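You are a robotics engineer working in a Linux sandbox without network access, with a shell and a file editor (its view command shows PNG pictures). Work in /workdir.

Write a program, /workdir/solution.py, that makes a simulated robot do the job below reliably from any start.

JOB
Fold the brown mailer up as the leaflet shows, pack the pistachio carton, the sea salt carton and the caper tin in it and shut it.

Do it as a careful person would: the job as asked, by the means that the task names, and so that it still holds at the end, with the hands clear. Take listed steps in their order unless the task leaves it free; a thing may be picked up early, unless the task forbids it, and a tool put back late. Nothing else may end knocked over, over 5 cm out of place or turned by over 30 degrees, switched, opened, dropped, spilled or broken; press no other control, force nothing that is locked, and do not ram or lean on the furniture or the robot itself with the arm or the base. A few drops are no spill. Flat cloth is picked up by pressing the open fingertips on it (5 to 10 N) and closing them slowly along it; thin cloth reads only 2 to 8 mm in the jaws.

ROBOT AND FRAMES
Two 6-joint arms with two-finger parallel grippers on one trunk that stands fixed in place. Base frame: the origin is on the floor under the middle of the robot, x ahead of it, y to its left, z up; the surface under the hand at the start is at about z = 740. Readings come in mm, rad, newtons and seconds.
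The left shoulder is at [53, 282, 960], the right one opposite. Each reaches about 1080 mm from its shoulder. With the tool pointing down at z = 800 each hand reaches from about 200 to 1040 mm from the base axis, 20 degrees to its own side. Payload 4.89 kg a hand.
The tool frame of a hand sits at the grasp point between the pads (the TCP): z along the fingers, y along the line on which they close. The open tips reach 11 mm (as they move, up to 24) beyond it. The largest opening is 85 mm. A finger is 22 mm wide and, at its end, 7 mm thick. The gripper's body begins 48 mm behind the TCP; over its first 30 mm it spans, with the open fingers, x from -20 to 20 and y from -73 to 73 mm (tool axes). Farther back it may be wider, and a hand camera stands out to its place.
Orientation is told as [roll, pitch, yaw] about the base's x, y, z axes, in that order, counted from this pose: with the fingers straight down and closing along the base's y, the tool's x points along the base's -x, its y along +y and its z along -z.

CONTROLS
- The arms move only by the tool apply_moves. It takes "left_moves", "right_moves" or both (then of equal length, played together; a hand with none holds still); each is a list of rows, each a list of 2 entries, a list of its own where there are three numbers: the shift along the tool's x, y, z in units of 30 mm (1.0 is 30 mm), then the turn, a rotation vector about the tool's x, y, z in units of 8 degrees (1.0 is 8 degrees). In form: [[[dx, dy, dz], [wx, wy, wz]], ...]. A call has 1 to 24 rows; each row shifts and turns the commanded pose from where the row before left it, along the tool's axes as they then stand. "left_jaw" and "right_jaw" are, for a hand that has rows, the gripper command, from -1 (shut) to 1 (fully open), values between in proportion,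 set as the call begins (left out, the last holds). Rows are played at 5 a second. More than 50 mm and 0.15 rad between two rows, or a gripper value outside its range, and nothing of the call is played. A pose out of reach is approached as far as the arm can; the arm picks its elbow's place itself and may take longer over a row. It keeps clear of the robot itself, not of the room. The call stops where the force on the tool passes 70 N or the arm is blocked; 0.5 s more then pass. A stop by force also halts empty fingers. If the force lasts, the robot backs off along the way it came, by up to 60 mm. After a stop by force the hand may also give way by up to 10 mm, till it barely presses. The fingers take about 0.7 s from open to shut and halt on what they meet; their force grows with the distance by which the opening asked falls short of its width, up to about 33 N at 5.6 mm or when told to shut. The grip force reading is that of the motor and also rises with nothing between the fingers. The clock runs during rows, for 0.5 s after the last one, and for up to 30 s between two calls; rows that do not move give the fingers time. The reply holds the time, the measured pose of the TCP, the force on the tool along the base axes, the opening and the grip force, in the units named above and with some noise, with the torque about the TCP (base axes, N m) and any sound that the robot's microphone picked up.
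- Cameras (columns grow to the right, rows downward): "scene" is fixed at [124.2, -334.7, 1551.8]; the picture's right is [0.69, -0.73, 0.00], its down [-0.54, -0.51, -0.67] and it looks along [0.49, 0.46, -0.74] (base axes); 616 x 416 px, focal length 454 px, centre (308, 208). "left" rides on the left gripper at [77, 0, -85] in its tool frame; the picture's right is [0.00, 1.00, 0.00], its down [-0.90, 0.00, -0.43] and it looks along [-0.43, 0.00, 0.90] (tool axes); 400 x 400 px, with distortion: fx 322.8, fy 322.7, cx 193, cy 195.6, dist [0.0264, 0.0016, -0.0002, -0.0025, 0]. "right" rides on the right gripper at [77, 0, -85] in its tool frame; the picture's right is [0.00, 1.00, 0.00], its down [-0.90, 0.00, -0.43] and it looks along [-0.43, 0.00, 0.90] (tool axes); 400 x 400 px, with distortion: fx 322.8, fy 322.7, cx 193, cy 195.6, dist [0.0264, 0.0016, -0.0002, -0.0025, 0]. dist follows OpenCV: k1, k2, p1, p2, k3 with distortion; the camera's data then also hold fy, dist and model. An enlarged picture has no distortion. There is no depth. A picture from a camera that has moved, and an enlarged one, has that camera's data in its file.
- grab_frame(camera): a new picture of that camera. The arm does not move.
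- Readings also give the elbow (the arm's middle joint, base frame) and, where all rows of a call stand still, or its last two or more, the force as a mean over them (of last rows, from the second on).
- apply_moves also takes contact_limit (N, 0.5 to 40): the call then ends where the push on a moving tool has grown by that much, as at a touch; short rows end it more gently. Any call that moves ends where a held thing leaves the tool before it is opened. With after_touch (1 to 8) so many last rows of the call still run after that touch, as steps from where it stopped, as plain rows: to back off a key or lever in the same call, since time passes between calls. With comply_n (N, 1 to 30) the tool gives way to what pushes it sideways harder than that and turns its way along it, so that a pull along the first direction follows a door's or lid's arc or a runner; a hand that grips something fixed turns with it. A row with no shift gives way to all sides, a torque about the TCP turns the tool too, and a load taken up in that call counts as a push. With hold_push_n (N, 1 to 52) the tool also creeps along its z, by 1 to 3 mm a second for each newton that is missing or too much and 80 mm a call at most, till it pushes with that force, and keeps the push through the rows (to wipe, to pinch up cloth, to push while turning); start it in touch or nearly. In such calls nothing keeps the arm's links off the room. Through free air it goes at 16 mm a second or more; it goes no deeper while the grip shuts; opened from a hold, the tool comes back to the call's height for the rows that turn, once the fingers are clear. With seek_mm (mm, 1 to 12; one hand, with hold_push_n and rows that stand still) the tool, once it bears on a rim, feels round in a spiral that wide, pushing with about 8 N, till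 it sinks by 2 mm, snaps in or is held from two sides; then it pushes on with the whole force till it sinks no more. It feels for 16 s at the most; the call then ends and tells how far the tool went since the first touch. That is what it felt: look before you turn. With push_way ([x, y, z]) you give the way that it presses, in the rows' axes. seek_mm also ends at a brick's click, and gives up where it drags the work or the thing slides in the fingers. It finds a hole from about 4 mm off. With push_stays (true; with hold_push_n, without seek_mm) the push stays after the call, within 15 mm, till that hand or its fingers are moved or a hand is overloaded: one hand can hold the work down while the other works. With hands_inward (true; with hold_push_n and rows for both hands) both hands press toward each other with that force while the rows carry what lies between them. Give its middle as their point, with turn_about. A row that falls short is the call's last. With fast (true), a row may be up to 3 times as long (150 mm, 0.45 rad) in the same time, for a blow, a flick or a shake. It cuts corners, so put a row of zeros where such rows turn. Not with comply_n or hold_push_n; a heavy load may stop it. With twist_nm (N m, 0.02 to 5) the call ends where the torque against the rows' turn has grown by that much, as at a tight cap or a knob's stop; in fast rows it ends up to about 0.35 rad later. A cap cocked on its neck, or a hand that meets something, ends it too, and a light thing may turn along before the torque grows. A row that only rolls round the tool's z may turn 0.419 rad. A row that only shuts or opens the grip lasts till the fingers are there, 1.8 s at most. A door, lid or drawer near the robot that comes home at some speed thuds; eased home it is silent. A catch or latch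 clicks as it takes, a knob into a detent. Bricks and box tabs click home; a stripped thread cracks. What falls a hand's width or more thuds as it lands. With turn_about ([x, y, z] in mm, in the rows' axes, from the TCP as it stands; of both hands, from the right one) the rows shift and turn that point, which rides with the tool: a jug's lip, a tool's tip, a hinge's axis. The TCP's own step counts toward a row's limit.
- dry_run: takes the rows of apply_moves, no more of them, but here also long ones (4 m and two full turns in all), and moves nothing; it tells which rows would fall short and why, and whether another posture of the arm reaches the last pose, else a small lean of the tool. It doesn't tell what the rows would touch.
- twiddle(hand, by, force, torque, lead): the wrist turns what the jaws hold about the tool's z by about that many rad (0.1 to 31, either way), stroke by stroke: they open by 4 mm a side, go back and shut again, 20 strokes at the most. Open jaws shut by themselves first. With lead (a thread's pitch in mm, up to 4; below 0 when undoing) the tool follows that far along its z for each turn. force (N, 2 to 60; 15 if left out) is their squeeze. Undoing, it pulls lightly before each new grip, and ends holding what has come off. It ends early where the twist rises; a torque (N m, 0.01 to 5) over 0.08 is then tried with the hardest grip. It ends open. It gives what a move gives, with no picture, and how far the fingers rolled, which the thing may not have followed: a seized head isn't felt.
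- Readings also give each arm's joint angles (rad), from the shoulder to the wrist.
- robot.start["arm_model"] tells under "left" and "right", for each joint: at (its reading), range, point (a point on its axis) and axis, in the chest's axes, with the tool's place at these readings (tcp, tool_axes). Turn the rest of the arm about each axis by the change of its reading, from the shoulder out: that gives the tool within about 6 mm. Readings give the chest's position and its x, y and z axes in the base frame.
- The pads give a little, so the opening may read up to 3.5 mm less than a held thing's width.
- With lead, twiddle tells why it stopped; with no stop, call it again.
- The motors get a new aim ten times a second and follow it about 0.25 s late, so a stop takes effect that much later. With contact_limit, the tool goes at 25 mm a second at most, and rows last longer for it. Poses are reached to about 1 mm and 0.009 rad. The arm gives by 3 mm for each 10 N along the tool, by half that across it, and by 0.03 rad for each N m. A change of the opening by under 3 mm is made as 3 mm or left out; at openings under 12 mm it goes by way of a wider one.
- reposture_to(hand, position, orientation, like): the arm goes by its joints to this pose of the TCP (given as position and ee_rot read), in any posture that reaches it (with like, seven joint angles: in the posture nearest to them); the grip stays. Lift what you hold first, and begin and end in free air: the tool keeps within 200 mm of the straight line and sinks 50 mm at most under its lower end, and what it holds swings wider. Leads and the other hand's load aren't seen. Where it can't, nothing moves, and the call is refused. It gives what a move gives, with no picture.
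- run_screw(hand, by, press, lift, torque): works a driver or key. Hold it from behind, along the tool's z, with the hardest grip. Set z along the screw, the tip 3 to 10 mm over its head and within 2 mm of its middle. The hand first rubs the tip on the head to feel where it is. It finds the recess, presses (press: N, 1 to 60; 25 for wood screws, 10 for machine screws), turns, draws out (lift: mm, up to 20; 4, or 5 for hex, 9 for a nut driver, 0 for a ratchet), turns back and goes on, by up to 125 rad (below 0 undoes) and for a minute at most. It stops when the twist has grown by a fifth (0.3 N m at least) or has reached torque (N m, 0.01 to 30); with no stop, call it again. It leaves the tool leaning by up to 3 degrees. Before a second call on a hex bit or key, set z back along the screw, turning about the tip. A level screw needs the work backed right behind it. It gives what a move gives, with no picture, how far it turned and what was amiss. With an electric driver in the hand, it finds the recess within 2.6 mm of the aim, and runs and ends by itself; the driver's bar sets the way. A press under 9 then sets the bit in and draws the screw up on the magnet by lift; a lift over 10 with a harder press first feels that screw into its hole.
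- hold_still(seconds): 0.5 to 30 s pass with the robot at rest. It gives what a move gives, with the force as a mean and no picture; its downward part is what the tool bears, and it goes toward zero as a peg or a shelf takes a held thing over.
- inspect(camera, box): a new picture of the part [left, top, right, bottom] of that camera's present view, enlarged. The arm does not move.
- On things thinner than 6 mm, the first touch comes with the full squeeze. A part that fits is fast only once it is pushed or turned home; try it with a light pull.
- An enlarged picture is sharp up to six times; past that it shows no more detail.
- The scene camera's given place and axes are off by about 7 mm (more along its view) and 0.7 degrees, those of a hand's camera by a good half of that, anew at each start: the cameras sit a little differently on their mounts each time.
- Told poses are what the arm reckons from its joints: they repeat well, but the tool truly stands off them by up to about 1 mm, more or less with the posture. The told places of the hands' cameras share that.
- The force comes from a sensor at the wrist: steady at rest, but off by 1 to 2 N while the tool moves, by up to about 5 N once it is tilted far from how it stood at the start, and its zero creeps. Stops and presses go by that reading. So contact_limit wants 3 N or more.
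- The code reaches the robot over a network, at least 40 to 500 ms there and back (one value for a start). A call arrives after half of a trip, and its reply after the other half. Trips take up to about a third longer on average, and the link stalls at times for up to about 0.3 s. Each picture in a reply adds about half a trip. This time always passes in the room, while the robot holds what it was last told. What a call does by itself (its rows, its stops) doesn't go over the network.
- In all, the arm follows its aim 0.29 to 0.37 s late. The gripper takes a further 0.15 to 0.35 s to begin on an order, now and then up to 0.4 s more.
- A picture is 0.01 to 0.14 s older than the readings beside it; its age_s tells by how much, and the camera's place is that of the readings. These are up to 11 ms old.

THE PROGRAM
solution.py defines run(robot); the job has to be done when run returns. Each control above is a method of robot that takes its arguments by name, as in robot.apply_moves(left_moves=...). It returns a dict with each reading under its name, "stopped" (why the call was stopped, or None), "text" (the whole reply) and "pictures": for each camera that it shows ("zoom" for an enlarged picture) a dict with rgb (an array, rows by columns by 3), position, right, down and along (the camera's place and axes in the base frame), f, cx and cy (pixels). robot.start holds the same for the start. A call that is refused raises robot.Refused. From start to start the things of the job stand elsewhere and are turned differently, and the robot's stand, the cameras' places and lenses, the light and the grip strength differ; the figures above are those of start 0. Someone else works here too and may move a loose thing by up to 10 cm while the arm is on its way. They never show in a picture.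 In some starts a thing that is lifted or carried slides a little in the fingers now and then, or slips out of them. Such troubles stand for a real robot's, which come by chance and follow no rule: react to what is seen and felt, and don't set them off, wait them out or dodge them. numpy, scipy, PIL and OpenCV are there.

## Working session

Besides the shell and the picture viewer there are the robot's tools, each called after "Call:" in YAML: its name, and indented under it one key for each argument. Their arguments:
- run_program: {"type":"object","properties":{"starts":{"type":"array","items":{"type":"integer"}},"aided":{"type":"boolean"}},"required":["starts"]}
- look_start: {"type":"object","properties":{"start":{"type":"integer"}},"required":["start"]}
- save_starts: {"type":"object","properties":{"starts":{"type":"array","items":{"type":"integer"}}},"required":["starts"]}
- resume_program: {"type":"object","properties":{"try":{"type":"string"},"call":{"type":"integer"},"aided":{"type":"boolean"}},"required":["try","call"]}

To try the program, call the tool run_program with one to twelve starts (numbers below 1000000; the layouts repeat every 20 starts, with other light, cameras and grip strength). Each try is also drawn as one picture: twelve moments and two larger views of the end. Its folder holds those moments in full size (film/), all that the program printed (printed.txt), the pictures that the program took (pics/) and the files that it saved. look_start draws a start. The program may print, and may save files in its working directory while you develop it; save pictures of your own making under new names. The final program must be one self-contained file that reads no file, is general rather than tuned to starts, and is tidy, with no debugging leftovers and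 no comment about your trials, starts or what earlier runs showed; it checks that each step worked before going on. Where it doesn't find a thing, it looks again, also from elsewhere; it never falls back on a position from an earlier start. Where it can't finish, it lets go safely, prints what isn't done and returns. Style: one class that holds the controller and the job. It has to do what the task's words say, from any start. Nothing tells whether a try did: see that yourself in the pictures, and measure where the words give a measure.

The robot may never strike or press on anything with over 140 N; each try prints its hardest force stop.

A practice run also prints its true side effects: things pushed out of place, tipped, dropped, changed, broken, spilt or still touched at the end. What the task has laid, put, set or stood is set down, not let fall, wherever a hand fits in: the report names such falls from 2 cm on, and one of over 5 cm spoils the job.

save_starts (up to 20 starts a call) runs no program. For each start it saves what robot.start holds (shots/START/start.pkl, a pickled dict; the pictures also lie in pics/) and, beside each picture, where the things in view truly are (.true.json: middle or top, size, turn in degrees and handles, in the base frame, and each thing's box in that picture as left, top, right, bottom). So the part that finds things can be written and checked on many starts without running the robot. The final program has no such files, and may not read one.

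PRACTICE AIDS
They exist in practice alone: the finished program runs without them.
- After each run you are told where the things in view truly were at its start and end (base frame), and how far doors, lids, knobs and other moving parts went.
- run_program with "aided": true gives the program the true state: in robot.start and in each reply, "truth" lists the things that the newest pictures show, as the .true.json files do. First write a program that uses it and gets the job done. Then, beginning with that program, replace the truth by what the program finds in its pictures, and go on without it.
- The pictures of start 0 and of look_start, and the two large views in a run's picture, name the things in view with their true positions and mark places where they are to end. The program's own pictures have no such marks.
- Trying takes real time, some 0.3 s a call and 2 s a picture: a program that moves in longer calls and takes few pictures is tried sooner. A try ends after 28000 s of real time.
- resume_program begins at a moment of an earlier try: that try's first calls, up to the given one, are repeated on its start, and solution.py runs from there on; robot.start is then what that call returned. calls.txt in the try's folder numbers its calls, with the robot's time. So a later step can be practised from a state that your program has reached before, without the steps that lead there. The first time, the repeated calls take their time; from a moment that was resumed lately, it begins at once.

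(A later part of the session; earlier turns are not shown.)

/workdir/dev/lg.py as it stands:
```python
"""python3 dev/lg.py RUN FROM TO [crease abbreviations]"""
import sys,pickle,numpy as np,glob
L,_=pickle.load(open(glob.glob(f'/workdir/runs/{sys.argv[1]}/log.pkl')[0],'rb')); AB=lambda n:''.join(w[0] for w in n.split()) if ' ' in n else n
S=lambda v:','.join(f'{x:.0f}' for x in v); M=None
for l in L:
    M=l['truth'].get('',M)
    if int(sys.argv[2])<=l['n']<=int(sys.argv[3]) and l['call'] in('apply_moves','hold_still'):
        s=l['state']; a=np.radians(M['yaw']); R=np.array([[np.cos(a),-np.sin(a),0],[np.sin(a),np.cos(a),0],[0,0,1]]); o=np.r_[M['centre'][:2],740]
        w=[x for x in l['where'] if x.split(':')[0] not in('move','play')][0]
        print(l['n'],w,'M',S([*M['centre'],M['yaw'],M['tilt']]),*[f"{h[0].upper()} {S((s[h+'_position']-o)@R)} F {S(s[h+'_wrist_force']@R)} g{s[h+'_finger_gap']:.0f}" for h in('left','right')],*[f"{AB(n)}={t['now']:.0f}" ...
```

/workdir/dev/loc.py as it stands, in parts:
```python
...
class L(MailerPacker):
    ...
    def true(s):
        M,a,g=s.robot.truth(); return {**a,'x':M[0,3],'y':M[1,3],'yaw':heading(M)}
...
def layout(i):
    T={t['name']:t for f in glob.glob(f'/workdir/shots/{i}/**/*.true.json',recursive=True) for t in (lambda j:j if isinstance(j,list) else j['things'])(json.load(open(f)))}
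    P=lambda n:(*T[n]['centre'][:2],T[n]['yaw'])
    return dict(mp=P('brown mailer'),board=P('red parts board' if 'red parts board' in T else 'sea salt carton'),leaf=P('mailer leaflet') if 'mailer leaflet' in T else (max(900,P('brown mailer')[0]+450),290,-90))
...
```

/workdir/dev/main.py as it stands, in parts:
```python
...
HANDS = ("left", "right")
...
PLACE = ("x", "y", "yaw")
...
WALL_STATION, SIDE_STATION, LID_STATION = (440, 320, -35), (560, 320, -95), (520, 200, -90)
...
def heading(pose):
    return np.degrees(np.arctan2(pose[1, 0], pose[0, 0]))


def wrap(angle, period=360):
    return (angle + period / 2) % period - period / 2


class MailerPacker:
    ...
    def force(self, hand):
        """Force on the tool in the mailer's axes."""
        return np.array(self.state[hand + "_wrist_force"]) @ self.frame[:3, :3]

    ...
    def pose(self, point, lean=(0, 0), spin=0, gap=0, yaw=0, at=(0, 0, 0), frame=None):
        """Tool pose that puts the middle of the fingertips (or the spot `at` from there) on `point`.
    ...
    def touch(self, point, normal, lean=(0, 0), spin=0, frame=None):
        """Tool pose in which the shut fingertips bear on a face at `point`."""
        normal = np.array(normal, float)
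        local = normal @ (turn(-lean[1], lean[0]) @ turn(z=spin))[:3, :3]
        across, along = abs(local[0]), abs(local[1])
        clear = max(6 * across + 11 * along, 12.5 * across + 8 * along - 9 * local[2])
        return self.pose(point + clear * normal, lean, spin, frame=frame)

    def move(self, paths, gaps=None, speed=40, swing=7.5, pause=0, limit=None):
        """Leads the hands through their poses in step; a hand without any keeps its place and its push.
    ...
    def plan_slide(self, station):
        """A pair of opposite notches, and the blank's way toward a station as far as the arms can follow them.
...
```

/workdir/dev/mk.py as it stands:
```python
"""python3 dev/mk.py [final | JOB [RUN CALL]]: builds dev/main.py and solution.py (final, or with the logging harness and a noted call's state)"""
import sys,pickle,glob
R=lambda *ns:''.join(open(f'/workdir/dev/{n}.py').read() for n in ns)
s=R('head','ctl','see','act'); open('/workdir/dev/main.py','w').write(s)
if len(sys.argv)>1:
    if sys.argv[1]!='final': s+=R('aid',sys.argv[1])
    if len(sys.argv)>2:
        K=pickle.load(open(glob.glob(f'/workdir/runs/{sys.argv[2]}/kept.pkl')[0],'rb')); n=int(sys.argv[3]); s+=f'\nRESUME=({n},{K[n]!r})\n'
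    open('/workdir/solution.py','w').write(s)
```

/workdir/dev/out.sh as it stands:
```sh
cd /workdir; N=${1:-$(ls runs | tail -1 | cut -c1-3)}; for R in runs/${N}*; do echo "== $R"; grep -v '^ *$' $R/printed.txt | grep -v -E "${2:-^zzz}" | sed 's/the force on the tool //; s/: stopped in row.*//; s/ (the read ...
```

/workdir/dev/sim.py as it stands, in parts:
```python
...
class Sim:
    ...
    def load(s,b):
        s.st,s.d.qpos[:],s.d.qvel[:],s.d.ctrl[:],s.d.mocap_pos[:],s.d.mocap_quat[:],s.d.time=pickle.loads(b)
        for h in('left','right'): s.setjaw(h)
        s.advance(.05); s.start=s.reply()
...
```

```bash
cd /workdir && sh dev/out.sh 028 | cut -c1-1500; ls runs | tail -8; cat runs/028_start4/calls.txt | sed -n 1,30p | cut -c1-150
```

```text
== runs/028_start11
#9 found M=406,187,-90; !! 16 stopped in row 5 (right hand): passed its limit at 83 N;Broke off slide blank;#21 slide_blank M=406,214,-92; !! 28 stopped in row 6 (right hand): passed its limit at 72 N;Broke off slide blank;#33 slide_blank M=405,250,-95;#47 slide_blank M=446,320,-37;#67 fold_front_wall M=450,324,-38 fw=91 lfe=-27 rfe=-27(saw -1);#91 fold_back_wall M=451,314,-35 bw=86 lbe=-12 rbe=-12;#103 slide_box M=559,321,-95 bw=80;#117 fold_ears_righ rbe=83 rfe=84;#131 fold_ears_left lbe=84(saw 103) lfe=84(saw 89);#149 raise_side_left low=43;#167 raise_side_righ;#189 roll_side_righ M=561,328,-95 riw=66(saw 74) rwt=34(saw 25); !! 196 stopped in row 23 (right hand): touch;Broke off roll side: the inner wall jams;#201 roll_side_righ; !! 208 stopped in row 23 (right hand): touch;Broke off roll side: the inner wall jams;#213 roll_side_righ; stage(); ~~~~~^^; File "solution.py", line 943, in fold_box; self.fold(SIDE_STATION, creases, 10, self.roll_side, hand); ~~~~~~~~~^^^^^^^^^^^^^^^^^^^^^^^^^^^^^^^^^^^^^^^^^^^^^^^^^;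 File "solution.py", line 928, in fold; self.attempt(action, *arguments, creases=creases); ~~~~~~~~~~~~^^^^^^^^^^^^^^^^^^^^^^^^^^^^^^^^^^^^^; File "solution.py", line 1014, in attempt; finally: s.note(action.__name__+''.join('_'+x[:4] for x in a if isinstance(x,str))); ~~~~~~^^^^^^^^^^^^^^^^^^^^^^^^^^^^^^^^^^^^^^^^^^^^^^^^^^^^^^^^^^^^^^^^^^^^; File "solution.py", line 1044, in <lambda>; Noted.note=lambda s,tag:limited(tag); ~~~~~~~^^^^^; File "solution.py", line 104
== runs/028_start16
#9 found M=429,128,-86; !! 16 stopped in row 4 (right hand): passed its limit at 70 N;Broke off slide blank;#21 slide_blank M=424,147,-86; !! 28 stopped in row 4 (right hand): passed its limit at 74 N;Broke off slide blank;#33 slide_blank M=421,152,-87; !! 40 stopped in row 4 (right hand): passed its limit at 77 N;Broke off slide blank;#45 slide_blank M=418,158,-87; !! 52 stopped in row 3 (right hand): passed its limit at 70 N;Broke off slide blank;#57 slide_blank; !! 64 stopped in row 3 (right hand): passed its limit at 70 N;Broke off slide blank;#69 slide_blank; !! 76 stopped in row 4 (right hand): passed its limit at 70 N;Broke off slide blank;#81 slide_blank M=420,164,-88;^^^^^^^^^^^^^^; File "solution.py", line 927, in fold; self.bring(station); ~~~~~~~~~~^^^^^^^^^; File "solution.py", line 921, in bring; self.attempt(self.slide_box if self.mailer["front wall"] > 70 else self.slide_blank, station); ~~~~~~~~~~~~^^^^^^^^^^^^^^^^^^^^^^^^^^^^^^^^^^^^^^^^^^^^^^^^^^^^^^^^^^^^^^^^^^^^^^^^^^^^^^^^^; File "solution.py", line 1014, in attempt; finally: s.note(action.__name__+''.join('_'+x[:4] for x in a if isinstance(x,str))); ~~~~~~^^^^^^^^^^^^^^^^^^^^^^^^^^^^^^^^^^^^^^^^^^^^^^^^^^^^^^^^^^^^^^^^^^^^; File "solution.py", line 1044, in <lambda>; Noted.note=lambda s,tag:limited(tag); ~~~~~~~^^^^^;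 File "solution.py", line 1043, in limited; if seen[tag]>=(6 if 'slide' in tag else 3): raise ValueError('enough'); ^^^^^^^^^^^^^^^^^^^^^^^^^^;ValueError: enough;
== runs/028_start18
#9 found M=423,251,-136; !! 16 stopped in row 7 (left hand): passed its limit at 82 N;Broke off slide blank;#21 slide_blank M=423,293,-138;#34 slide_blank M=385,371,-107; !! 35 right hand out of reach: row 10 (row 10: the arm would meet the other arm; short by 8.0 mm and 0;Broke off slide blank: a pose is out of reach;#40 slide_blank; !! 41 right hand out of reach: row 10 (row 10: the arm would meet the other arm; short by 7.0 mm and 0;Broke off slide blank: a pose is out of reach;#46 slide_blank; !! 47 right hand out of reach: row 10 (row 10: the arm would meet the other arm; short by 7.0 mm and 0;Broke off slide blank: a pose is out of reach;#52 slide_blank; !! 53 right hand out of reach: row 10 (row 10: the arm would meet the other arm; short by 7.0 mm and 0;Broke off slide blank: a pose is out of reach;#58 slide_blank;^^^^^^^^^^^^^^; File "solution.py", line 927, in fold; self.bring(station); ~~~~~~~~~~^^^^^^^^^; File "solution.py", line 921, in bring; self.attempt(self.slide_box if self.mailer["front wall"] > 70 else self.slide_blank, station); ~~~~~~~~~~~~^^^^^^^^^^^^^^^^^^^^^^^^^^^^^^^^^^^^^^^^^^^^^^^^^^^^^^^^^^^^^^^^^^^^^^^^^^^^^^^^^; File "solution.py", line 1014, in attempt; finally: s.note(action.__name__+''.join('_'+x[:4] for x in a if isinstance(x,str))); ~~~~~~^^^^^^^^^^^^^^^^^^^^^^^^^^^^^^^^^^^^^^^^^^^^^^^^^^^^^^^^^^^^^^^^^^^^; File "solution.py", line 1044, in <lambda>; Noted.note=lambda s,tag:limited(tag); ~~~~~~~^^^^^; File "solution.py", line 1043, in limit
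== runs/028_start25
#9 found M=588,268,-84; !! 16 stopped in row 16 (right hand): passed its limit at 83 N;Broke off slide blank;#21 slide_blank M=374,344,-78; !! 28 stopped in row 14 (right hand): passed its limit at 116 N;Broke off slide blank;#33 slide_blank M=365,349,-81; !! 40 stopped in row 17 (right hand): passed its limit at 103 N;Broke off slide blank;#45 slide_blank M=364,346,-75; !! 52 stopped in row 14 (right hand): passed its limit at 100 N;Broke off slide blank;#57 slide_blank M=369,346,-76;#70 slide_blank M=447,320,-37;#90 fold_front_wall M=451,324,-37 fw=90 lfe=-22 rfe=-22;#114 fold_back_wall M=452,321,-36 bw=89 lbe=-18 rbe=-18;#126 slide_box M=561,321,-94;#140 fold_ears_righ fw=83 rbe=83(saw 88) rfe=84;#154 fold_ears_left lbe=86 lfe=85;#172 raise_side_left low=42;#190 raise_side_righ;#212 roll_side_righ M=540,250,-92 bw=82 riw=35(saw 85) rwt=35(saw -18);#224 slide_box M=559,319,-95;#247 roll_side_righ M=550,278,-85 riw=23(saw 81) rwt=32(saw -31);#259 slide_box M=559,320,-95; !! 266 stopped in row 24 (right hand): touch;Broke off roll side: the inner wall jams;#271 roll_side_righ riw=35(saw 81) rwt=42(saw -4); stage(); ~~~~~^^; File "solution.py", line 943, in fold_box; self.fold(SIDE_STATION, creases, 10, self.roll_side, hand); ~~~~~~~~~^^^^^^^^^^^^^^^^^^^^^^^^^^^^^^^^^^^^^^^^^^^^^^^^^; File "solution.py", line 928, in fold; self.attempt(action, *arguments, creases=creases); ~~~~~~~~~~~~^^^^^^^^^^^^^^^^^^^^^^^^^^^^^^^^^^^^^; File "solution.py", line 1014, in attempt; finally: s.
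== runs/028_start35
#9 found M=557,103,-73; !! 17 stopped in row 7 (right hand): passed its limit at 70 N;Broke off slide blank;#22 slide_blank M=414,311,-41;#35 slide_blank M=442,317,-35;#55 fold_front_wall M=446,321,-35 fw=90 lfe=-22(saw 10) rfe=-22;#79 fold_back_wall M=448,316,-35 bw=90(saw 99) lbe=-22(saw -1) rbe=-22;#91 slide_box M=561,320,-95 bw=86;#105 fold_ears_righ bw=82 rbe=86(saw 97) rfe=85;#119 fold_ears_left lbe=86 lfe=85(saw 97);#137 raise_side_left low=44;#155 raise_side_righ; !! 170 heard: click, click;#176 roll_side_righ M=563,325,-95 riw=98(saw 90) row=90(saw 95) rwt=82(saw 90);#199 roll_side_left liw=43(saw 57) lwt=57(saw 30) rbe=90(saw 85);#222 roll_side_left M=561,318,-95;#245 roll_side_left M=561,314,-95; stage(); ~~~~~^^; File "solution.py", line 943, in fold_box; self.fold(SIDE_STATION, creases, 10, self.roll_side, hand); ~~~~~~~~~^^^^^^^^^^^^^^^^^^^^^^^^^^^^^^^^^^^^^^^^^^^^^^^^^; File "solution.py", line 928, in fold; self.attempt(action, *arguments, creases=creases); ~~~~~~~~~~~~^^^^^^^^^^^^^^^^^^^^^^^^^^^^^^^^^^^^^; File "solution.py", line 1014, in attempt; finally: s.note(action.__name__+''.join('_'+x[:4] for x in a if isinstance(x,str))); ~~~~~~^^^^^^^^^^^^^^^^^^^^^^^^^^^^^^^^^^^^^^^^^^^^^^^^^^^^^^^^^^^^^^^^^^^^; File "solution.py", line 1044, in <lambda>; Noted.note=lambda s,tag:limited(tag); ~~~~~~~^^^^^; File "solution.py", line 1043, in limited; if seen[tag]>=(6 if 'slide' in tag else 3): raise ValueError('enough'); ^^^^^^^^^^^^^^^^^^^^^^^^^^;ValueError: enough;
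== runs/028_start4
#9 found M=471,173,128; !! 16 stopped in row 4 (left hand): passed its limit at 70 N;Broke off slide blank;#21 slide_blank M=474,199,128; !! 28 stopped in row 4 (left hand): passed its limit at 99 N;Broke off slide blank;#33 slide_blank M=476,214,128; !! 40 stopped in row 5 (left hand): passed its limit at 151 N;Broke off slide blank;#45 slide_blank M=477,238,129; !! 52 stopped in row 5 (left hand): passed its limit at 107 N;Broke off slide blank;#57 slide_blank M=479,261,129; !! 64 stopped in row 4 (left hand): passed its limit at 116 N;Broke off slide blank;#69 slide_blank M=479,273,130; !! 75 stopped in row 3 (left hand): passed its limit at 70 N;Broke off slide blank;#80 slide_blank;^^^^^^^^^^^^^^; File "solution.py", line 927, in fold; self.bring(station); ~~~~~~~~~~^^^^^^^^^; File "solution.py", line 921, in bring; self.attempt(self.slide_box if self.mailer["front wall"] > 70 else self.slide_blank, station); ~~~~~~~~~~~~^^^^^^^^^^^^^^^^^^^^^^^^^^^^^^^^^^^^^^^^^^^^^^^^^^^^^^^^^^^^^^^^^^^^^^^^^^^^^^^^^; File "solution.py", line 1014, in attempt; finally: s.note(action.__name__+''.join('_'+x[:4] for x in a if isinstance(x,str))); ~~~~~~^^^^^^^^^^^^^^^^^^^^^^^^^^^^^^^^^^^^^^^^^^^^^^^^^^^^^^^^^^^^^^^^^^^^; File "solution.py", line 1044, in <lambda>; Noted.note=lambda s,tag:limited(tag); ~~~~~~~^^^^^; File "solution.py", line 1043, in limited; if seen[tag]>=(6 if 'slide' in tag else 3): raise ValueError('enough'); ^^^^^^^^^^^^^^^^^^^^^^^^^^;ValueError: enough;
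026_start7
027_start16
028_start11
028_start16
028_start18
028_start25
028_start35
028_start4
1 5.0 s apply_moves
2 5.0 s grab_frame
3 5.1 s grab_frame
4 7.7 s apply_moves
5 7.7 s grab_frame
6 7.8 s grab_frame
7 11.1 s apply_moves
8 11.1 s grab_frame
9 11.2 s grab_frame
10 16.0 s apply_moves
11 17.5 s apply_moves
12 17.5 s grab_frame
13 17.6 s grab_frame
14 19.0 s apply_moves
15 20.2 s apply_moves
16 21.6 s apply_moves
17 22.8 s apply_moves
18 24.6 s apply_moves
19 26.7 s apply_moves
20 26.7 s grab_frame
21 26.8 s grab_frame
22 29.1 s apply_moves
23 30.5 s apply_moves
24 30.6 s grab_frame
25 30.6 s grab_frame
26 32.0 s apply_moves
27 33.3 s apply_moves
28 34.5 s apply_moves
29 35.8 s apply_moves
30 37.6 s apply_moves
```

```bash
cd /workdir && for s in 4 16 35; do echo == $s; python3 dev/lg.py 028_start$s 10 45 | cut -c1-170; done
```

```text
== 4
10 slide_blank:543 M 471,173,741,128,0 L 177,-80,174 F 1,0,-0 g0 R -178,78,173 F 0,-1,0 g0 
11 travel:212 M 471,173,741,128,0 L 177,-79,94 F 0,-0,-0 g0 R -177,78,95 F 1,0,0 g0 
14 approach:496 M 471,173,741,128,0 L 176,-80,31 F -0,0,-1 g0 R -177,78,31 F -0,1,1 g0 
15 slide_blank:545 M 471,173,741,128,0 L 177,-80,24 F 2,1,10 g0 R -177,78,24 F 1,2,8 g0 
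16 slide_blank:546 M 474,201,742,128,0 L 171,-71,24 F 0,0,-0 g0 R -176,77,24 F -1,-0,1 g0 STOP stopped in row 4 (left hand): the force on the tool passed i
17 withdraw:239 M 474,199,742,128,0 L 171,-72,68 F 1,-1,-1 g0 R -175,75,68 F -0,0,0 g0 
18 withdraw:241 M 474,199,742,128,0 L 173,-72,304 F 0,-0,-1 g0 R -175,76,305 F -0,-0,0 g0 
19 lookout:441 M 474,199,742,128,0 L 86,-77,336 F 0,-0,0 g85 R -136,96,336 F -0,0,0 g85 
22 slide_blank:543 M 474,199,742,128,0 L 177,-78,174 F 0,0,0 g0 R -178,77,174 F 0,0,1 g0 
23 travel:212 M 474,199,742,128,0 L 177,-77,95 F -0,-0,0 g0 R -178,77,96 F 0,-0,0 g0 
26 approach:496 M 474,199,742,128,0 L 176,-78,31 F 0,-1,-1 g0 R -178,77,32 F -0,0,1 g0 
27 slide_blank:545 M 474,199,742,128,0 L 176,-78,24 F 0,0,9 g0 R -178,77,24 F 0,1,5 g0 
28 slide_blank:546 M 476,216,742,128,0 L 171,-71,24 F -0,-1,1 g0 R -176,75,24 F -1,1,2 g0 STOP stopped in row 4 (left hand): the force on the tool passed i
29 withdraw:239 M 476,214,742,128,0 L 172,-71,69 F 0,-1,-1 g0 R -175,74,68 F -0,-0,-0 g0 
30 withdraw:241 M 476,214,742,128,0 L 173,-71,304 F 0,-0,-0 g0 R -174,75,305 F -0,0,-0 g0 
31 lookout:441 M 476,214,742,128,0 L 94,-83,335 F 0,-0,-1 g85 R -127,90,335 F -0,1,0 g85 
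34 slide_blank:543 M 476,214,742,128,0 L 177,-78,174 F -0,-0,-1 g0 R -178,77,174 F -0,-0,0 g0 
35 travel:212 M 476,214,742,128,0 L 177,-77,94 F 1,0,-0 g0 R -178,77,96 F -0,0,0 g0 
38 approach:496 M 476,214,742,128,0 L 176,-77,32 F 0,-0,-0 g0 R -178,77,32 F -0,0,0 g0 
39 slide_blank:545 M 476,214,742,128,0 L 177,-78,24 F 1,1,8 g0 R -178,77,24 F 0,1,6 g0 
40 slide_blank:546 M 477,239,742,129,0 L 171,-76,24 F 3,8,21 g0 R -172,74,24 F 0,-0,-0 g0 STOP stopped in row 5 (left hand): the force on the tool passed i
41 withdraw:239 M 477,238,742,129,0 L 171,-77,69 F 0,-0,-0 g0 R -172,75,68 F 0,-0,-0 g0 
42 withdraw:241 M 477,238,742,129,0 L 173,-77,304 F -0,0,-1 g0 R -174,74,305 F -0,0,-0 g0 
43 lookout:441 M 477,238,742,129,0 L 85,-81,336 F 0,0,0 g85 R -136,96,336 F -0,-1,-0 g85 
== 16
10 slide_blank:543 M 429,128,741,-86,0 L -104,266,174 F 0,-0,0 g0 R 177,-78,174 F -0,-0,0 g0 
11 travel:212 M 429,128,741,-86,0 L -104,266,96 F 0,-0,0 g0 R 178,-77,95 F 0,-0,0 g0 
14 approach:496 M 429,128,741,-86,0 L -103,265,32 F -0,-0,0 g0 R 177,-77,32 F -0,-1,0 g0 
15 slide_blank:545 M 429,128,741,-86,0 L -104,266,24 F 0,-1,6 g0 R 177,-77,24 F 1,-2,7 g0 
16 slide_blank:546 M 423,148,742,-86,0 L -103,262,24 F -1,-1,2 g0 R 171,-72,24 F -1,-0,0 g0 STOP stopped in row 4 (right hand): the force on the tool passed 
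17 withdraw:239 M 424,147,742,-86,0 L -102,261,69 F -0,0,-0 g0 R 170,-73,68 F -1,-1,-1 g0 
18 withdraw:241 M 424,147,742,-86,0 L -102,261,305 F 0,0,-0 g0 R 170,-73,304 F -0,-0,-0 g0 
19 lookout:441 M 424,147,742,-86,0 L -118,35,335 F 0,0,1 g85 R 161,15,335 F 0,-1,-0 g85 
22 slide_blank:543 M 424,147,742,-86,0 L -100,266,174 F -0,-0,0 g0 R 177,-80,174 F -0,-0,0 g0 
23 travel:212 M 424,147,742,-86,0 L -100,267,95 F -0,-0,0 g0 R 177,-79,94 F -0,-0,1 g0 
26 approach:496 M 424,147,742,-86,0 L -100,267,32 F 0,0,0 g0 R 177,-79,32 F -1,-0,0 g0 
27 slide_blank:545 M 424,147,742,-86,0 L -100,267,24 F -0,-2,7 g0 R 177,-79,24 F 1,-2,7 g0 
28 slide_blank:546 M 421,152,742,-87,0 L -105,262,24 F -1,0,1 g0 R 171,-71,24 F 1,-0,2 g0 STOP stopped in row 4 (right hand): the force on the tool passed 
29 withdraw:239 M 421,152,742,-87,0 L -103,262,69 F -0,0,-1 g0 R 172,-71,68 F -1,-0,-0 g0 
30 withdraw:241 M 421,152,742,-87,0 L -103,262,305 F -0,0,-0 g0 R 172,-72,306 F -0,-1,-0 g0 
31 lookout:441 M 421,152,742,-87,0 L -132,36,335 F 0,-0,-1 g85 R 148,20,336 F -0,-1,-0 g85 
34 slide_blank:543 M 421,152,742,-87,0 L -102,266,173 F -0,0,0 g0 R 179,-78,174 F -1,-1,0 g0 
35 travel:212 M 421,152,742,-87,0 L -102,267,95 F -0,0,0 g0 R 178,-78,95 F -0,0,0 g0 
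38 approach:496 M 421,152,742,-87,0 L -102,267,32 F 0,0,0 g0 R 178,-78,32 F -1,-0,0 g0 
39 slide_blank:545 M 421,152,742,-87,0 L -102,266,24 F -1,-2,8 g0 R 178,-77,24 F 1,-2,6 g0 
40 slide_blank:546 M 418,158,742,-87,0 L -102,264,24 F -0,-1,2 g0 R 171,-73,24 F 1,0,-0 g0 STOP stopped in row 4 (right hand): the force on the tool passed 
41 withdraw:239 M 418,158,742,-87,0 L -101,263,69 F 0,-0,-0 g0 R 170,-73,69 F -0,-0,-0 g0 
42 withdraw:241 M 418,158,742,-87,0 L -100,263,305 F 0,0,-0 g0 R 171,-73,304 F -0,-0,0 g0 
43 lookout:441 M 418,158,742,-87,0 L -129,39,335 F -0,1,-0 g85 R 148,25,335 F -0,-0,-0 g85 
== 35
10 slide_blank:543 M 557,103,741,-73,0 L -103,266,174 F -0,-0,0 g0 R 179,-78,175 F -0,-1,0 g0 
11 travel:212 M 557,103,741,-73,0 L -103,265,95 F -0,-0,1 g0 R 179,-79,95 F -0,-0,1 g0 
14 approach:496 M 557,103,741,-73,0 L -103,266,32 F -0,0,0 g0 R 178,-78,32 F -0,-0,1 g0 
15 slide_blank:545 M 557,103,741,-73,0 L -103,265,24 F -1,-0,3 g0 R 178,-78,24 F 0,-2,4 g0 
16 slide_blank:546 M 382,323,742,-60,0 L -100,263,23 F 2,2,5 g0 R 170,-72,24 F -1,-3,4 g0 
17 slide_blank:546 M 414,311,742,-41,0 L -98,263,24 F -1,-1,2 g0 R 171,-73,24 F 0,-1,2 g0 STOP stopped in row 7 (right hand): the force on the tool passed 
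18 withdraw:239 M 414,311,742,-41,0 L -97,264,69 F 0,0,-0 g0 R 170,-73,68 F -0,0,-0 g0 
19 withdraw:241 M 414,311,742,-41,0 L -98,263,305 F -0,-0,-0 g0 R 170,-74,305 F -0,0,-0 g0 
20 lookout:441 M 414,311,742,-41,0 L 162,48,336 F -1,0,-0 g85 R 344,-164,336 F -1,0,0 g85 
23 slide_blank:543 M 414,311,742,-41,0 L -103,265,173 F -0,-0,-0 g0 R 171,-86,174 F -1,0,0 g0 
24 travel:212 M 414,311,742,-41,0 L -102,265,94 F -0,-0,0 g0 R 172,-85,94 F 0,0,0 g0 
27 approach:496 M 414,311,742,-41,0 L -102,265,32 F -0,-0,0 g0 R 172,-85,32 F 0,0,-0 g0 
28 slide_blank:545 M 414,311,742,-41,0 L -102,265,24 F -1,-1,8 g0 R 172,-85,24 F -0,-1,5 g0 
29 slide_blank:546 M 442,317,742,-35,0 L -100,263,24 F 6,1,9 g0 R 166,-77,24 F -1,-4,6 g0 
30 slide_blank:548 M 442,317,742,-35,0 L -109,268,24 F 1,-1,2 g0 R 172,-83,24 F -0,1,1 g0 
31 withdraw:239 M 442,317,742,-35,0 L -109,268,68 F -0,0,-0 g0 R 172,-83,69 F -0,0,0 g0 
32 withdraw:241 M 442,317,742,-35,0 L -110,268,304 F -0,-0,-0 g0 R 172,-83,304 F 0,1,-0 g0 
33 lookout:441 M 442,317,742,-35,0 L -75,121,335 F -0,0,0 g85 R 84,-109,334 F -0,1,-0 g85 
36 travel:212 M 442,317,742,-35,0 L 21,44,231 F 0,0,1 g0 R -0,-154,232 F 0,0,0 g85 
37 travel:212 M 442,317,742,-35,0 L 22,45,94 F 0,-0,1 g0 R -0,-153,94 F -0,-0,0 g85 
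40 approach:496 M 442,317,742,-35,0 L 22,45,31 F 0,0,0 g0 R -0,-153,17 F -0,0,1 g85 
41 pin:574 M 442,317,741,-35,0 L 22,45,28 F -8,-10,60 g0 R -0,-153,17 F -0,0,1 g85 
42 pry:596 M 442,317,741,-35,0 L 22,45,28 F -7,-10,60 g0 R 1,-154,13 F -0,0,-0 g85 
43 pry:598 M 442,317,741,-35,0 L 22,45,28 F -7,-10,60 g0 R 2,-154,11 F 0,-1,6 g86 
44 pry:600 M 442,317,741,-35,0 L 22,45,28 F -7,-10,59 g0 R 1,-145,11 F 0,-9,3 g86 
45 pry:601 M 442,317,741,-35,0 L 22,46,28 F -7,-9,59 g0 R -2,-144,14 F -0,-7,-1 g85 
```

```bash
cd /workdir && cat > tmp/s1.py <<'EOF'
import sys; sys.path.insert(0,'/workdir/dev')
from loc import *
import mujoco
def test(lay,z,play,speed,lean=0):
    r=Sim(**layout(lay),noise=0); p=L(r); p.mailer.update(p.true()); p.glance=lambda:None
    st=dict(zip(PLACE,WALL_STATION),z=0.)
    corners,way=p.plan_slide(st)
    def finger(hand, corner, frame, z, play):
        spin = 90 * round(({"left": -130, "right": -10}[hand] - heading(way[len(way) // 2])) / 90)
        half = np.array((7, 11) if spin % 180 == 0 else (11, 7))
        return p.pose((*(corner + (half + play) * np.sign(corner)), z), spin=spin, frame=frame)
    def fingers(frames, z, play):
        return {hand: np.squeeze([finger(hand, corner, frame, z, play) for frame in frames]) for hand, corner in zip(HANDS, corners)}
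    p.move(fingers(way[:1],150,6),dict.fromkeys(HANDS,0)); p.move(fingers(way[:1],8,6)); p.move(fingers(way[:1],z,6),speed=5)
    adv=r.crease; F=[]
    def cr(dt): adv(dt); F.append([np.linalg.norm(r.force(h)) for h in HANDS])
    r.crease=cr; r.touch={}
    try: p.move(fingers(way,z,play),speed=speed)
    except RuntimeError as e: print(e)
    F=np.array(F); T=p.true()
    print(lay,'z',z,'play',play,'v',speed,'max',F.max(0),'mean',F.mean(0),'err',np.array([T['x'],T['y']])-way[-1][:2,3],round(wrap(T['yaw']-heading(way[-1])),1),{k:round(v) for k,v in r.touch.items() if v>15})
for lay in (16,4):
    for z,v in ((-2.5,25),(-2.5,8),(-1,8),(0.3,25),(0.3,8),(1,8),(1.6,8)): test(lay,z,1.5,v)
EOF
time python3 tmp/s1.py 2>&1 | cut -c1-260
```

```text
16 z -2.5 play 1.5 v 25 max [55.2 56.1] mean [10.3 11.6] err [3.6 1.9] -3.9 {'l.pad>table': 38, 'r.pad>table': 38, 'r.tip>R_outer_wall': 23}
16 z -2.5 play 1.5 v 8 max [28.1 28.6] mean [ 8.9 12.1] err [8.9 0.6] -4.7 {'l.pad>table': 18, 'r.pad>table': 18, 'r.tip>R_outer_wall': 19}
16 z -1 play 1.5 v 8 max [19.9 19.4] mean [4.8 8.3] err [9.9 1. ] -4.9 {}
16 z 0.3 play 1.5 v 25 max [ 8.8 22.2] mean [1.5 4.6] err [7.1 1.3] -4.0 {}
16 z 0.3 play 1.5 v 8 max [10.4 13.5] mean [3.6 5.2] err [12.1  2.1] -5.5 {}
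16 z 1 play 1.5 v 8 max [ 9.2 11.2] mean [3.1 4.1] err [11.7  2.2] -5.3 {}
16 z 1.6 play 1.5 v 8 max [7.8 8.9] mean [2.3 2.9] err [11.4  2.3] -5.1 {}
4 z -2.5 play 1.5 v 25 max [53.7 53.8] mean [ 9.1 10.2] err [ 2.7 -0.8] 1.2 {'l.pad>table': 35, 'r.pad>table': 34}
4 z -2.5 play 1.5 v 8 max [27.4 27.8] mean [8.3 9.1] err [ 3.2 -1.2] 1.2 {'l.pad>table': 17, 'r.pad>table': 16}
4 z -1 play 1.5 v 8 max [19.2 18.6] mean [3.6 4. ] err [-0.7  0.9] 1.0 {}
4 z 0.3 play 1.5 v 25 max [1.5 9.4] mean [0.4 0.6] err [-3.9  2.7] 0.8 {}
4 z 0.3 play 1.5 v 8 max [1.2 5.2] mean [0.4 0.7] err [-4.3  3. ] 0.8 {}
4 z 1 play 1.5 v 8 max [1.3 5.5] mean [0.4 0.7] err [-4.9  3.4] 0.8 {}
4 z 1.6 play 1.5 v 8 max [1.4 5.1] mean [0.4 0.7] err [-5.4  3.8] 0.8 {}
real	0m40.646s
user	0m40.695s
sys	0m0.060s
```

```bash
cd /workdir && f(){ python3 dev/lg.py "$@" | sed 's/roll_side://; s/M [0-9,-]* //' | cut -c1-150; }; echo 35R; f 028_start35 161 171 row rwt riw bw fw; echo 35L; f 028_start35 182 193 low lwt liw bw fw; echo 25R; f 028_start25 196 204 row rwt riw bw fw; echo 11R; f 028_start11 173 181 row rwt riw bw fw; ls runs | head -40 | tr '\n' ' '
```

```text
35R
161 691 L -22,-6,28 F 4,-7,39 g0 R 142,1,115 F 1,0,1 g50 bw=83 fw=84 riw=3 row=87 rwt=4 
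162 693 L -22,-6,28 F 4,-7,39 g0 R 82,1,52 F -1,-0,2 g50 bw=84 fw=84 riw=56 row=90 rwt=79 
163 697 L -23,-6,28 F 4,-7,39 g0 R 89,1,49 F -1,-1,-1 g34 bw=84 fw=84 riw=66 row=89 rwt=85 
164 697 L -23,-6,28 F 4,-7,38 g0 R 95,1,47 F -2,-1,1 g22 bw=84 fw=84 riw=78 row=89 rwt=87 
165 697 L -23,-6,28 F 4,-7,39 g0 R 97,1,47 F -8,1,3 g16 bw=84 fw=84 riw=96 row=89 rwt=75 
166 698 L -23,-6,28 F 4,-7,39 g0 R 101,1,47 F -3,-0,3 g9 bw=84 fw=84 riw=110 row=90 rwt=70 
167 let_go:225 L -23,-6,28 F 4,-7,39 g0 R 100,1,47 F -1,0,-0 g30 bw=84 fw=84 riw=108 row=90 rwt=71 
168 700 L -23,-6,28 F 4,-7,38 g0 R 100,-4,114 F -1,0,-1 g30 bw=84 fw=84 riw=108 row=90 rwt=71 
169 701 L -23,-6,28 F 4,-7,39 g0 R 100,-4,108 F -1,-0,0 g0 bw=84 fw=84 riw=108 row=90 rwt=71 
170 703 L -23,-6,28 F 3,-6,38 g0 R 99,-3,95 F 0,-1,17 g0 bw=87 fw=87 riw=98 row=90 rwt=82 
171 706 L -23,-6,28 F 4,-6,38 g0 R 112,-24,113 F -1,1,-1 g0 bw=88 fw=88 riw=98 row=90 rwt=82 
35L
182 691 L -141,-1,113 F -1,0,0 g50 R 24,-6,28 F 3,-3,20 g0 bw=88 fw=88 liw=3 low=87 lwt=3 
183 693 L -81,-1,49 F 1,-0,2 g51 R 24,-6,28 F 3,-3,20 g0 bw=88 fw=88 liw=35 low=90 lwt=100 
184 697 L -88,-1,48 F 2,-1,0 g34 R 23,-6,28 F 3,-3,20 g0 bw=88 fw=88 liw=51 low=90 lwt=99 
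185 697 L -93,-0,46 F 5,-2,5 g25 R 23,-6,28 F 2,-2,20 g0 bw=88 fw=88 liw=63 low=90 lwt=98 
186 697 L -94,-0,46 F 12,-2,11 g24 R 24,-5,28 F -1,-1,18 g0 bw=88 fw=88 liw=68 low=89 lwt=95 
187 698 L -95,-1,46 F 13,-1,11 g22 R 24,-6,28 F -2,-1,18 g0 bw=88 fw=88 liw=74 low=89 lwt=90 
188 let_go:225 L -95,-2,46 F 1,-1,0 g30 R 24,-6,28 F -1,-1,19 g0 bw=88 fw=88 liw=76 low=89 lwt=84 
189 700 L -97,-7,111 F -0,-0,0 g30 R 25,-6,28 F -2,-1,18 g0 bw=88 fw=88 liw=44 low=56 lwt=60 
190 701 L -100,-6,108 F -4,-0,5 g15 R 24,-6,28 F -2,-1,19 g0 bw=88 fw=88 liw=37 low=47 lwt=63 
191 703 L -97,-6,95 F 1,-6,27 g0 R 24,-6,28 F -3,0,18 g0 bw=88 fw=88 liw=53 low=34 lwt=71 
192 703 L -98,-6,94 F 0,-6,36 g0 R 24,-6,28 F -3,0,17 g0 bw=88 fw=88 liw=54 low=34 lwt=70 
193 706 L -108,-26,111 F -0,-0,0 g0 R 24,-6,29 F 1,0,3 g0 bw=88 fw=88 liw=45 low=42 lwt=60 STOP stopped in row 6 (left hand): the held thing left the 
25R
196 691 L -23,-7,28 F 6,-8,42 g0 R 138,-2,119 F 0,2,-0 g50 bw=82 fw=84 riw=3 row=88 rwt=4 
197 693 L -23,-7,28 F 5,-8,42 g0 R 79,-1,55 F 1,0,3 g50 bw=84 fw=84 riw=49 row=90 rwt=82 
198 697 L -24,-7,28 F 3,-8,42 g0 R 86,-1,53 F 4,-0,3 g34 bw=84 fw=84 riw=62 row=90 rwt=86 
199 697 L -24,-7,28 F 3,-8,42 g0 R 93,-2,50 F 5,-0,2 g22 bw=84 fw=84 riw=78 row=90 rwt=86 
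200 697 L -24,-7,28 F 3,-8,42 g0 R 95,-2,50 F -1,-1,5 g19 bw=84 fw=84 riw=87 row=89 rwt=82 
201 698 L -24,-7,28 F 3,-7,42 g0 R 96,-2,50 F -3,-1,4 g18 bw=84 fw=84 riw=89 row=89 rwt=80 
202 let_go:225 L -24,-6,28 F 3,-8,42 g0 R 96,-1,50 F -1,1,0 g30 bw=84 fw=84 riw=88 row=89 rwt=73 
203 700 L -24,-6,28 F 4,-7,42 g0 R 97,-8,117 F 0,1,0 g30 bw=84 fw=84 riw=50 row=51 rwt=48 
204 701 L -24,-6,28 F 3,-8,42 g0 R 97,-8,112 F 3,0,3 g12 bw=84 fw=84 riw=49 row=48 rwt=49 
11R
173 691 L -23,-5,29 F 5,-7,45 g0 R 140,-1,113 F -1,0,-1 g50 bw=79 fw=85 riw=3 row=88 rwt=3 
174 693 L -23,-4,29 F 6,-7,45 g0 R 80,-1,50 F -1,-1,2 g50 bw=81 fw=85 riw=76 row=90 rwt=61 
175 697 L -23,-4,29 F 5,-7,45 g0 R 87,-1,49 F 0,1,3 g35 bw=81 fw=85 riw=91 row=90 rwt=60 
176 697 L -23,-4,29 F 5,-7,45 g0 R 93,-1,45 F -1,-1,3 g24 bw=81 fw=85 riw=104 row=89 rwt=59 
177 697 L -23,-4,29 F 5,-7,45 g0 R 98,-1,43 F -3,1,3 g14 bw=82 fw=85 riw=114 row=90 rwt=60 
178 698 L -23,-4,29 F 6,-7,45 g0 R 100,-1,43 F 0,-1,0 g9 bw=82 fw=85 riw=119 row=90 rwt=61 
179 let_go:225 L -23,-4,29 F 6,-7,45 g0 R 100,-1,43 F -1,-0,1 g30 bw=83 fw=85 riw=110 row=90 rwt=57 
180 700 L -23,-4,29 F 5,-7,45 g0 R 99,-5,112 F -0,-0,-1 g30 bw=83 fw=85 riw=70 row=57 rwt=34 
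181 701 L -23,-4,29 F 6,-7,45 g0 R 99,-6,106 F -0,0,0 g0 bw=83 fw=85 riw=73 row=50 rwt=36 
002_start14 003_start11 004_start11 005_start11 006_start8 007_start8 008_start8 009_start8 010_start8 011_start8 012_start8 013_start8 014_start8 015_start8 016_start8 017_start8 018_start8 019_start3 019_start8 020_start8 021_start8 022_start8 023_start8 024_start8 025_start8 026_start11 026_start16 026_start2 026_start4 026_start7 027_start16 028_start11 028_start16 028_start18 028_start25 028_start35 028_start4 
```

```bash
cd /workdir && python3 - <<'EOF'
import pickle
L,_=pickle.load(open('runs/028_start35/log.pkl','rb'))
for l in L:
    if l['n'] in (167,188):
        print(l['state']['text'][:900])
        for k in ('right inner wall','right wall top','left inner wall'): print(l['truth'].get(k))
EOF
grep -h -i "short" runs/027*/printed.txt | head -5 | cut -c1-400; for r in 022 023; do grep -v '^ *$' runs/${r}*/printed.txt | cut -c1-200 | head -24; done
```

```text
time_s: 460.3
left_position: [558.3, 344.0, 768.2]
left_ee_rot: [0.009, -0.569, -1.661]
left_wrist_force: [-7.1, -3.5, 38.7]
left_mean force: [-7.02, -3.41, 38.61]
left_moment: [-0.18, 0.22, 0.01]
left_finger_gap: 0.0
left_grasp_force: 12.0
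left_joint angles: [-0.372, 0.485, 0.0, 2.124, 2.34, 1.063, -2.1]
left_elbow: [246.9, 485.9, 1336.1]
right_position: [554.7, 220.8, 786.7]
right_ee_rot: [0.002, -0.005, -0.085]
right_wrist_force: [0.5, 1.2, -0.5]
right_mean force: [0.07, 1.25, -0.21]
right_moment: [-0.16, 0.05, 0.0]
right_finger_gap: 30.4
right_grasp_force: 0.1
right_joint angles: [0.747, 0.96, 0.0, 1.077, 2.04, 1.574, 0.834]
right_elbow: [309.9, -178.1, 1204.2]
left joints allow a turn about the tool's z of: [0.873, -5.061]
right joints allow a turn about the tool's z of: [2.094, -3.84]
chest position: [-0.6, -0.4, 959.9]
chest axes: [[1.0, 0.0, 0.0009], [0.0, 1.0, 0.0005], [-0.0009,
{'name': 'brown mailer right inner wall', 'centre': [554.0, 225.0, 778.0], 'handles': [[554.0, 225.0, 752.0]], 'moves': 'turns', 'axis': [-1.0, 0.09, 0.0], 'pivot': [554.0, 224.0, 812.0], 'now': 107.9, 'shut_open': [90.0, 0.0]}
{'name': 'brown mailer right wall top', 'centre': [553.0, 221.0, 811.0], 'moves': 'turns', 'axis': [-1.0, 0.09, 0.0], 'pivot': [553.0, 218.0, 810.0], 'now': 71.2, 'shut_open': [90.0, 0.0]}
None
time_s: 512.6
left_position: [570.6, 422.1, 786.4]
left_ee_rot: [-0.023, -0.004, -0.089]
left_wrist_force: [-0.9, -1.4, 0.1]
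left_mean force: [-0.18, -0.26, 0.11]
left_moment: [-0.05, -0.07, 0.02]
left_finger_gap: 30.4
left_grasp_force: 1.0
left_joint angles: [-0.281, 0.408, 0.0, 2.126, 2.527, 1.548, -0.37]
left_elbow: [224.0, 459.9, 1349.9]
right_position: [555.8, 303.8, 768.3]
right_ee_rot: [-0.014, -0.569, 1.492]
right_wrist_force: [-1.1, 1.4, 18.9]
right_mean force: [-1.05, 1.42, 18.95]
right_moment: [0.0, 0.01, 0.02]
right_finger_gap: 0.0
right_grasp_force: 12.3
right_joint angles: [0.712, 1.023, 0.0, 1.248, 2.705, 1.192, -0.691]
right_elbow: [330.0, -178.0, 1181.9]
left joints allow a turn about the tool's z of: [2.618, -3.316]
right joints allow a turn about the tool's z of: [3.665, -2.269]
chest position: [-0.4, -0.2, 959.9]
chest axes: [[1.0, 0.0, 0.0004], [0.0, 1.0, 0.0002], [-
{'name': 'brown mailer right inner wall', 'centre': [555.0, 231.0, 777.0], 'handles': [[555.0, 232.0, 751.0]], 'moves': 'turns', 'axis': [-1.0, 0.09, 0.0], 'pivot': [555.0, 231.0, 811.0], 'now': 97.7, 'shut_open': [90.0, 0.0]}
{'name': 'brown mailer right wall top', 'centre': [555.0, 228.0, 810.0], 'moves': 'turns', 'axis': [-1.0, 0.09, 0.0], 'pivot': [555.0, 224.0, 810.0], 'now': 81.6, 'shut_open': [90.0, 0.0]}
{'name': 'brown mailer left inner wall', 'centre': [571.0, 413.0, 779.0], 'handles': [[570.0, 404.0, 755.0]], 'moves': 'turns', 'axis': [1.0, -0.09, 0.0], 'pivot': [572.0, 425.0, 810.0], 'now': 76.2, 'shut_open': [90.0, 0.0]}
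  !! 3 right hand would fall short: row 2, 3 (row 2: the arm would meet the robot's body; short by 83.0 mm and 0.0 rad; no clear posture reaches the last pose from here; it does
{'stopped': None, 'text': "right hand would fall short: row 2, 3 (row 2: the arm would meet the robot's body; short by 83.0 mm and 0.0 rad; no clear posture reaches the last pose from here; it does with the tool turned by [-0.192, 0.192, 0.0] rad about the base axes)", 'right hand would fall short': "row 2, 3 (row 2: the arm would meet the robot's body; short by 83.0 mm and 0.0 rad; no clear postu
  !! 4 right hand would fall short: row 3 (row 3: the arm would meet the robot's body; short by 55.0 mm and 0.0 rad; no clear posture reaches the last pose from here; it does wi
285 -318 -174 0 right hand would fall short: row 3 (row 3: the arm would meet the robot's body; short by 55.0 mm and 0.0 rad; no clear posture reaches the last pose f
  !! 5 right hand would fall short: row 3 (row 3: the arm would meet the robot's body; short by 37.0 mm and 0.0 rad; no clear posture reaches the last pose from here; it does wi
['stopped', 'text', 'time_s', 'left_position', 'left_ee_rot', 'left_wrist_force', 'left_moment', 'left_finger_gap', 'left_grasp_force', 'left_joint angles', 'left_elbow', 'right_position', 'right_ee_r
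time_s: 239.4
left_position: [567.6, 421.7, 865.2]
left_ee_rot: [-0.003, -0.004, -0.084]
left_wrist_force: [0.6, -0.5, 0.1]
left_moment: [0.06, 0.07, -0.02]
left_finger_gap: 30.4
left_grasp_force: 0.1
left_joint angles: [-0.272, 0.243, 0.0, 2.075, 2.32, 1.567, -0.356]
left_elbow: [160.0, 441.1, 1372.9]
right_position: [556.2, 297.5, 769.6]
right_ee_rot: [-0.012, -0.588, 1.501]
right_wrist_force: [-2.9, -4.3, 31.9]
right_moment: [0.19, -0.2, -0.14]
right_finger_gap: 0.0
right_grasp_force: 27.6
right_joint angles: [0.702, 1.014, 0.0, 1.272, 2.73, 1.171, -0.705]
right_elbow: [330.9, -182.1, 1185.1]
left joints allow a turn about the tool's z of: [2.618, -3.316]
right joints allow a turn about the tool's z of: [3.665, -2.269]
chest position: [-0.5, -0.6, 960.0]
chest axes: [[1.0, 0.0, 0.0006], [0.0, 1.0, 0.0004], [-0.0006, -0.0004, 1.0]]
#69 t=243 above bw=84 fw=84 lbe=90 lfe=90 liw=106 low=90 lwt=73 rbe=85 rfe=85 F 0,0,0 4,-3,32
#70 t=245 press 72 liw=104 lwt=75 F 0,-0,2 4,-2,32
  !! 68 heard: click, click
#68 t=244 pressed bw=88 fw=88 lbe=90 lfe=90 liw=91 low=90 lwt=88 rbe=85 rfe=85 F 2,-4,22 3,-1,31
#72 t=256 pushed M=560,323,741,-95,0 F 7,-9,48 8,0,5
#73 t=259 swapped riw=2 row=2 F 6,-8,49 6,2,3
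#74 t=262 pried riw=6 row=6 F 6,-9,49 2,-2,0
#75 t=266 up rbe=90 rfe=90 riw=1 row=90 F 5,-8,48 11,-3,2
#76 t=269 raised rbe=85 rfe=85 row=43 F 5,-8,48 0,-2,-0
#78 t=275 up rbe=89 rfe=89 riw=3 row=88 F 6,-7,48 2,-2,-0
#79 t=276 roll riw=10 row=90 F 6,-8,48 4,-1,-0
#80 t=278 roll riw=13 F 6,-7,49 4,-2,0
#81 t=279 roll F 6,-7,48 2,-1,3
#82 t=280 roll riw=12 F 6,-7,49 0,-1,2
#83 t=282 roll riw=14 F 6,-7,48 1,1,3
#84 t=283 roll riw=35 F 6,-7,48 -0,-0,2
#85 t=285 close riw=50 F 5,-7,48 2,-2,1
#86 t=286 close riw=64 row=89 F 5,-7,48 1,-2,1
#87 t=288 close riw=84 F 5,-7,48 -5,-3,7
#88 t=290 shut riw=108 F 5,-6,47 2,-4,7
  !! 92 heard: click, click
#92 t=299 pressed bw=89 fw=89 riw=88 row=90 F 5,-6,47 1,-4,21
#93 t=300 rolled M=561,323,741,-95,0 F 5,-7,47 -0,-1,-0
#104 t=327 gripped M=520,201,741,-90,0 F 1,0,-0 -0,-1,1
#109 t=339 set rwt=92 F 1,-0,0 -0,-0,0
#112 t=346 packed M=520,209,741,-90,0 F 0,-0,-0 -0,-1,-0
```

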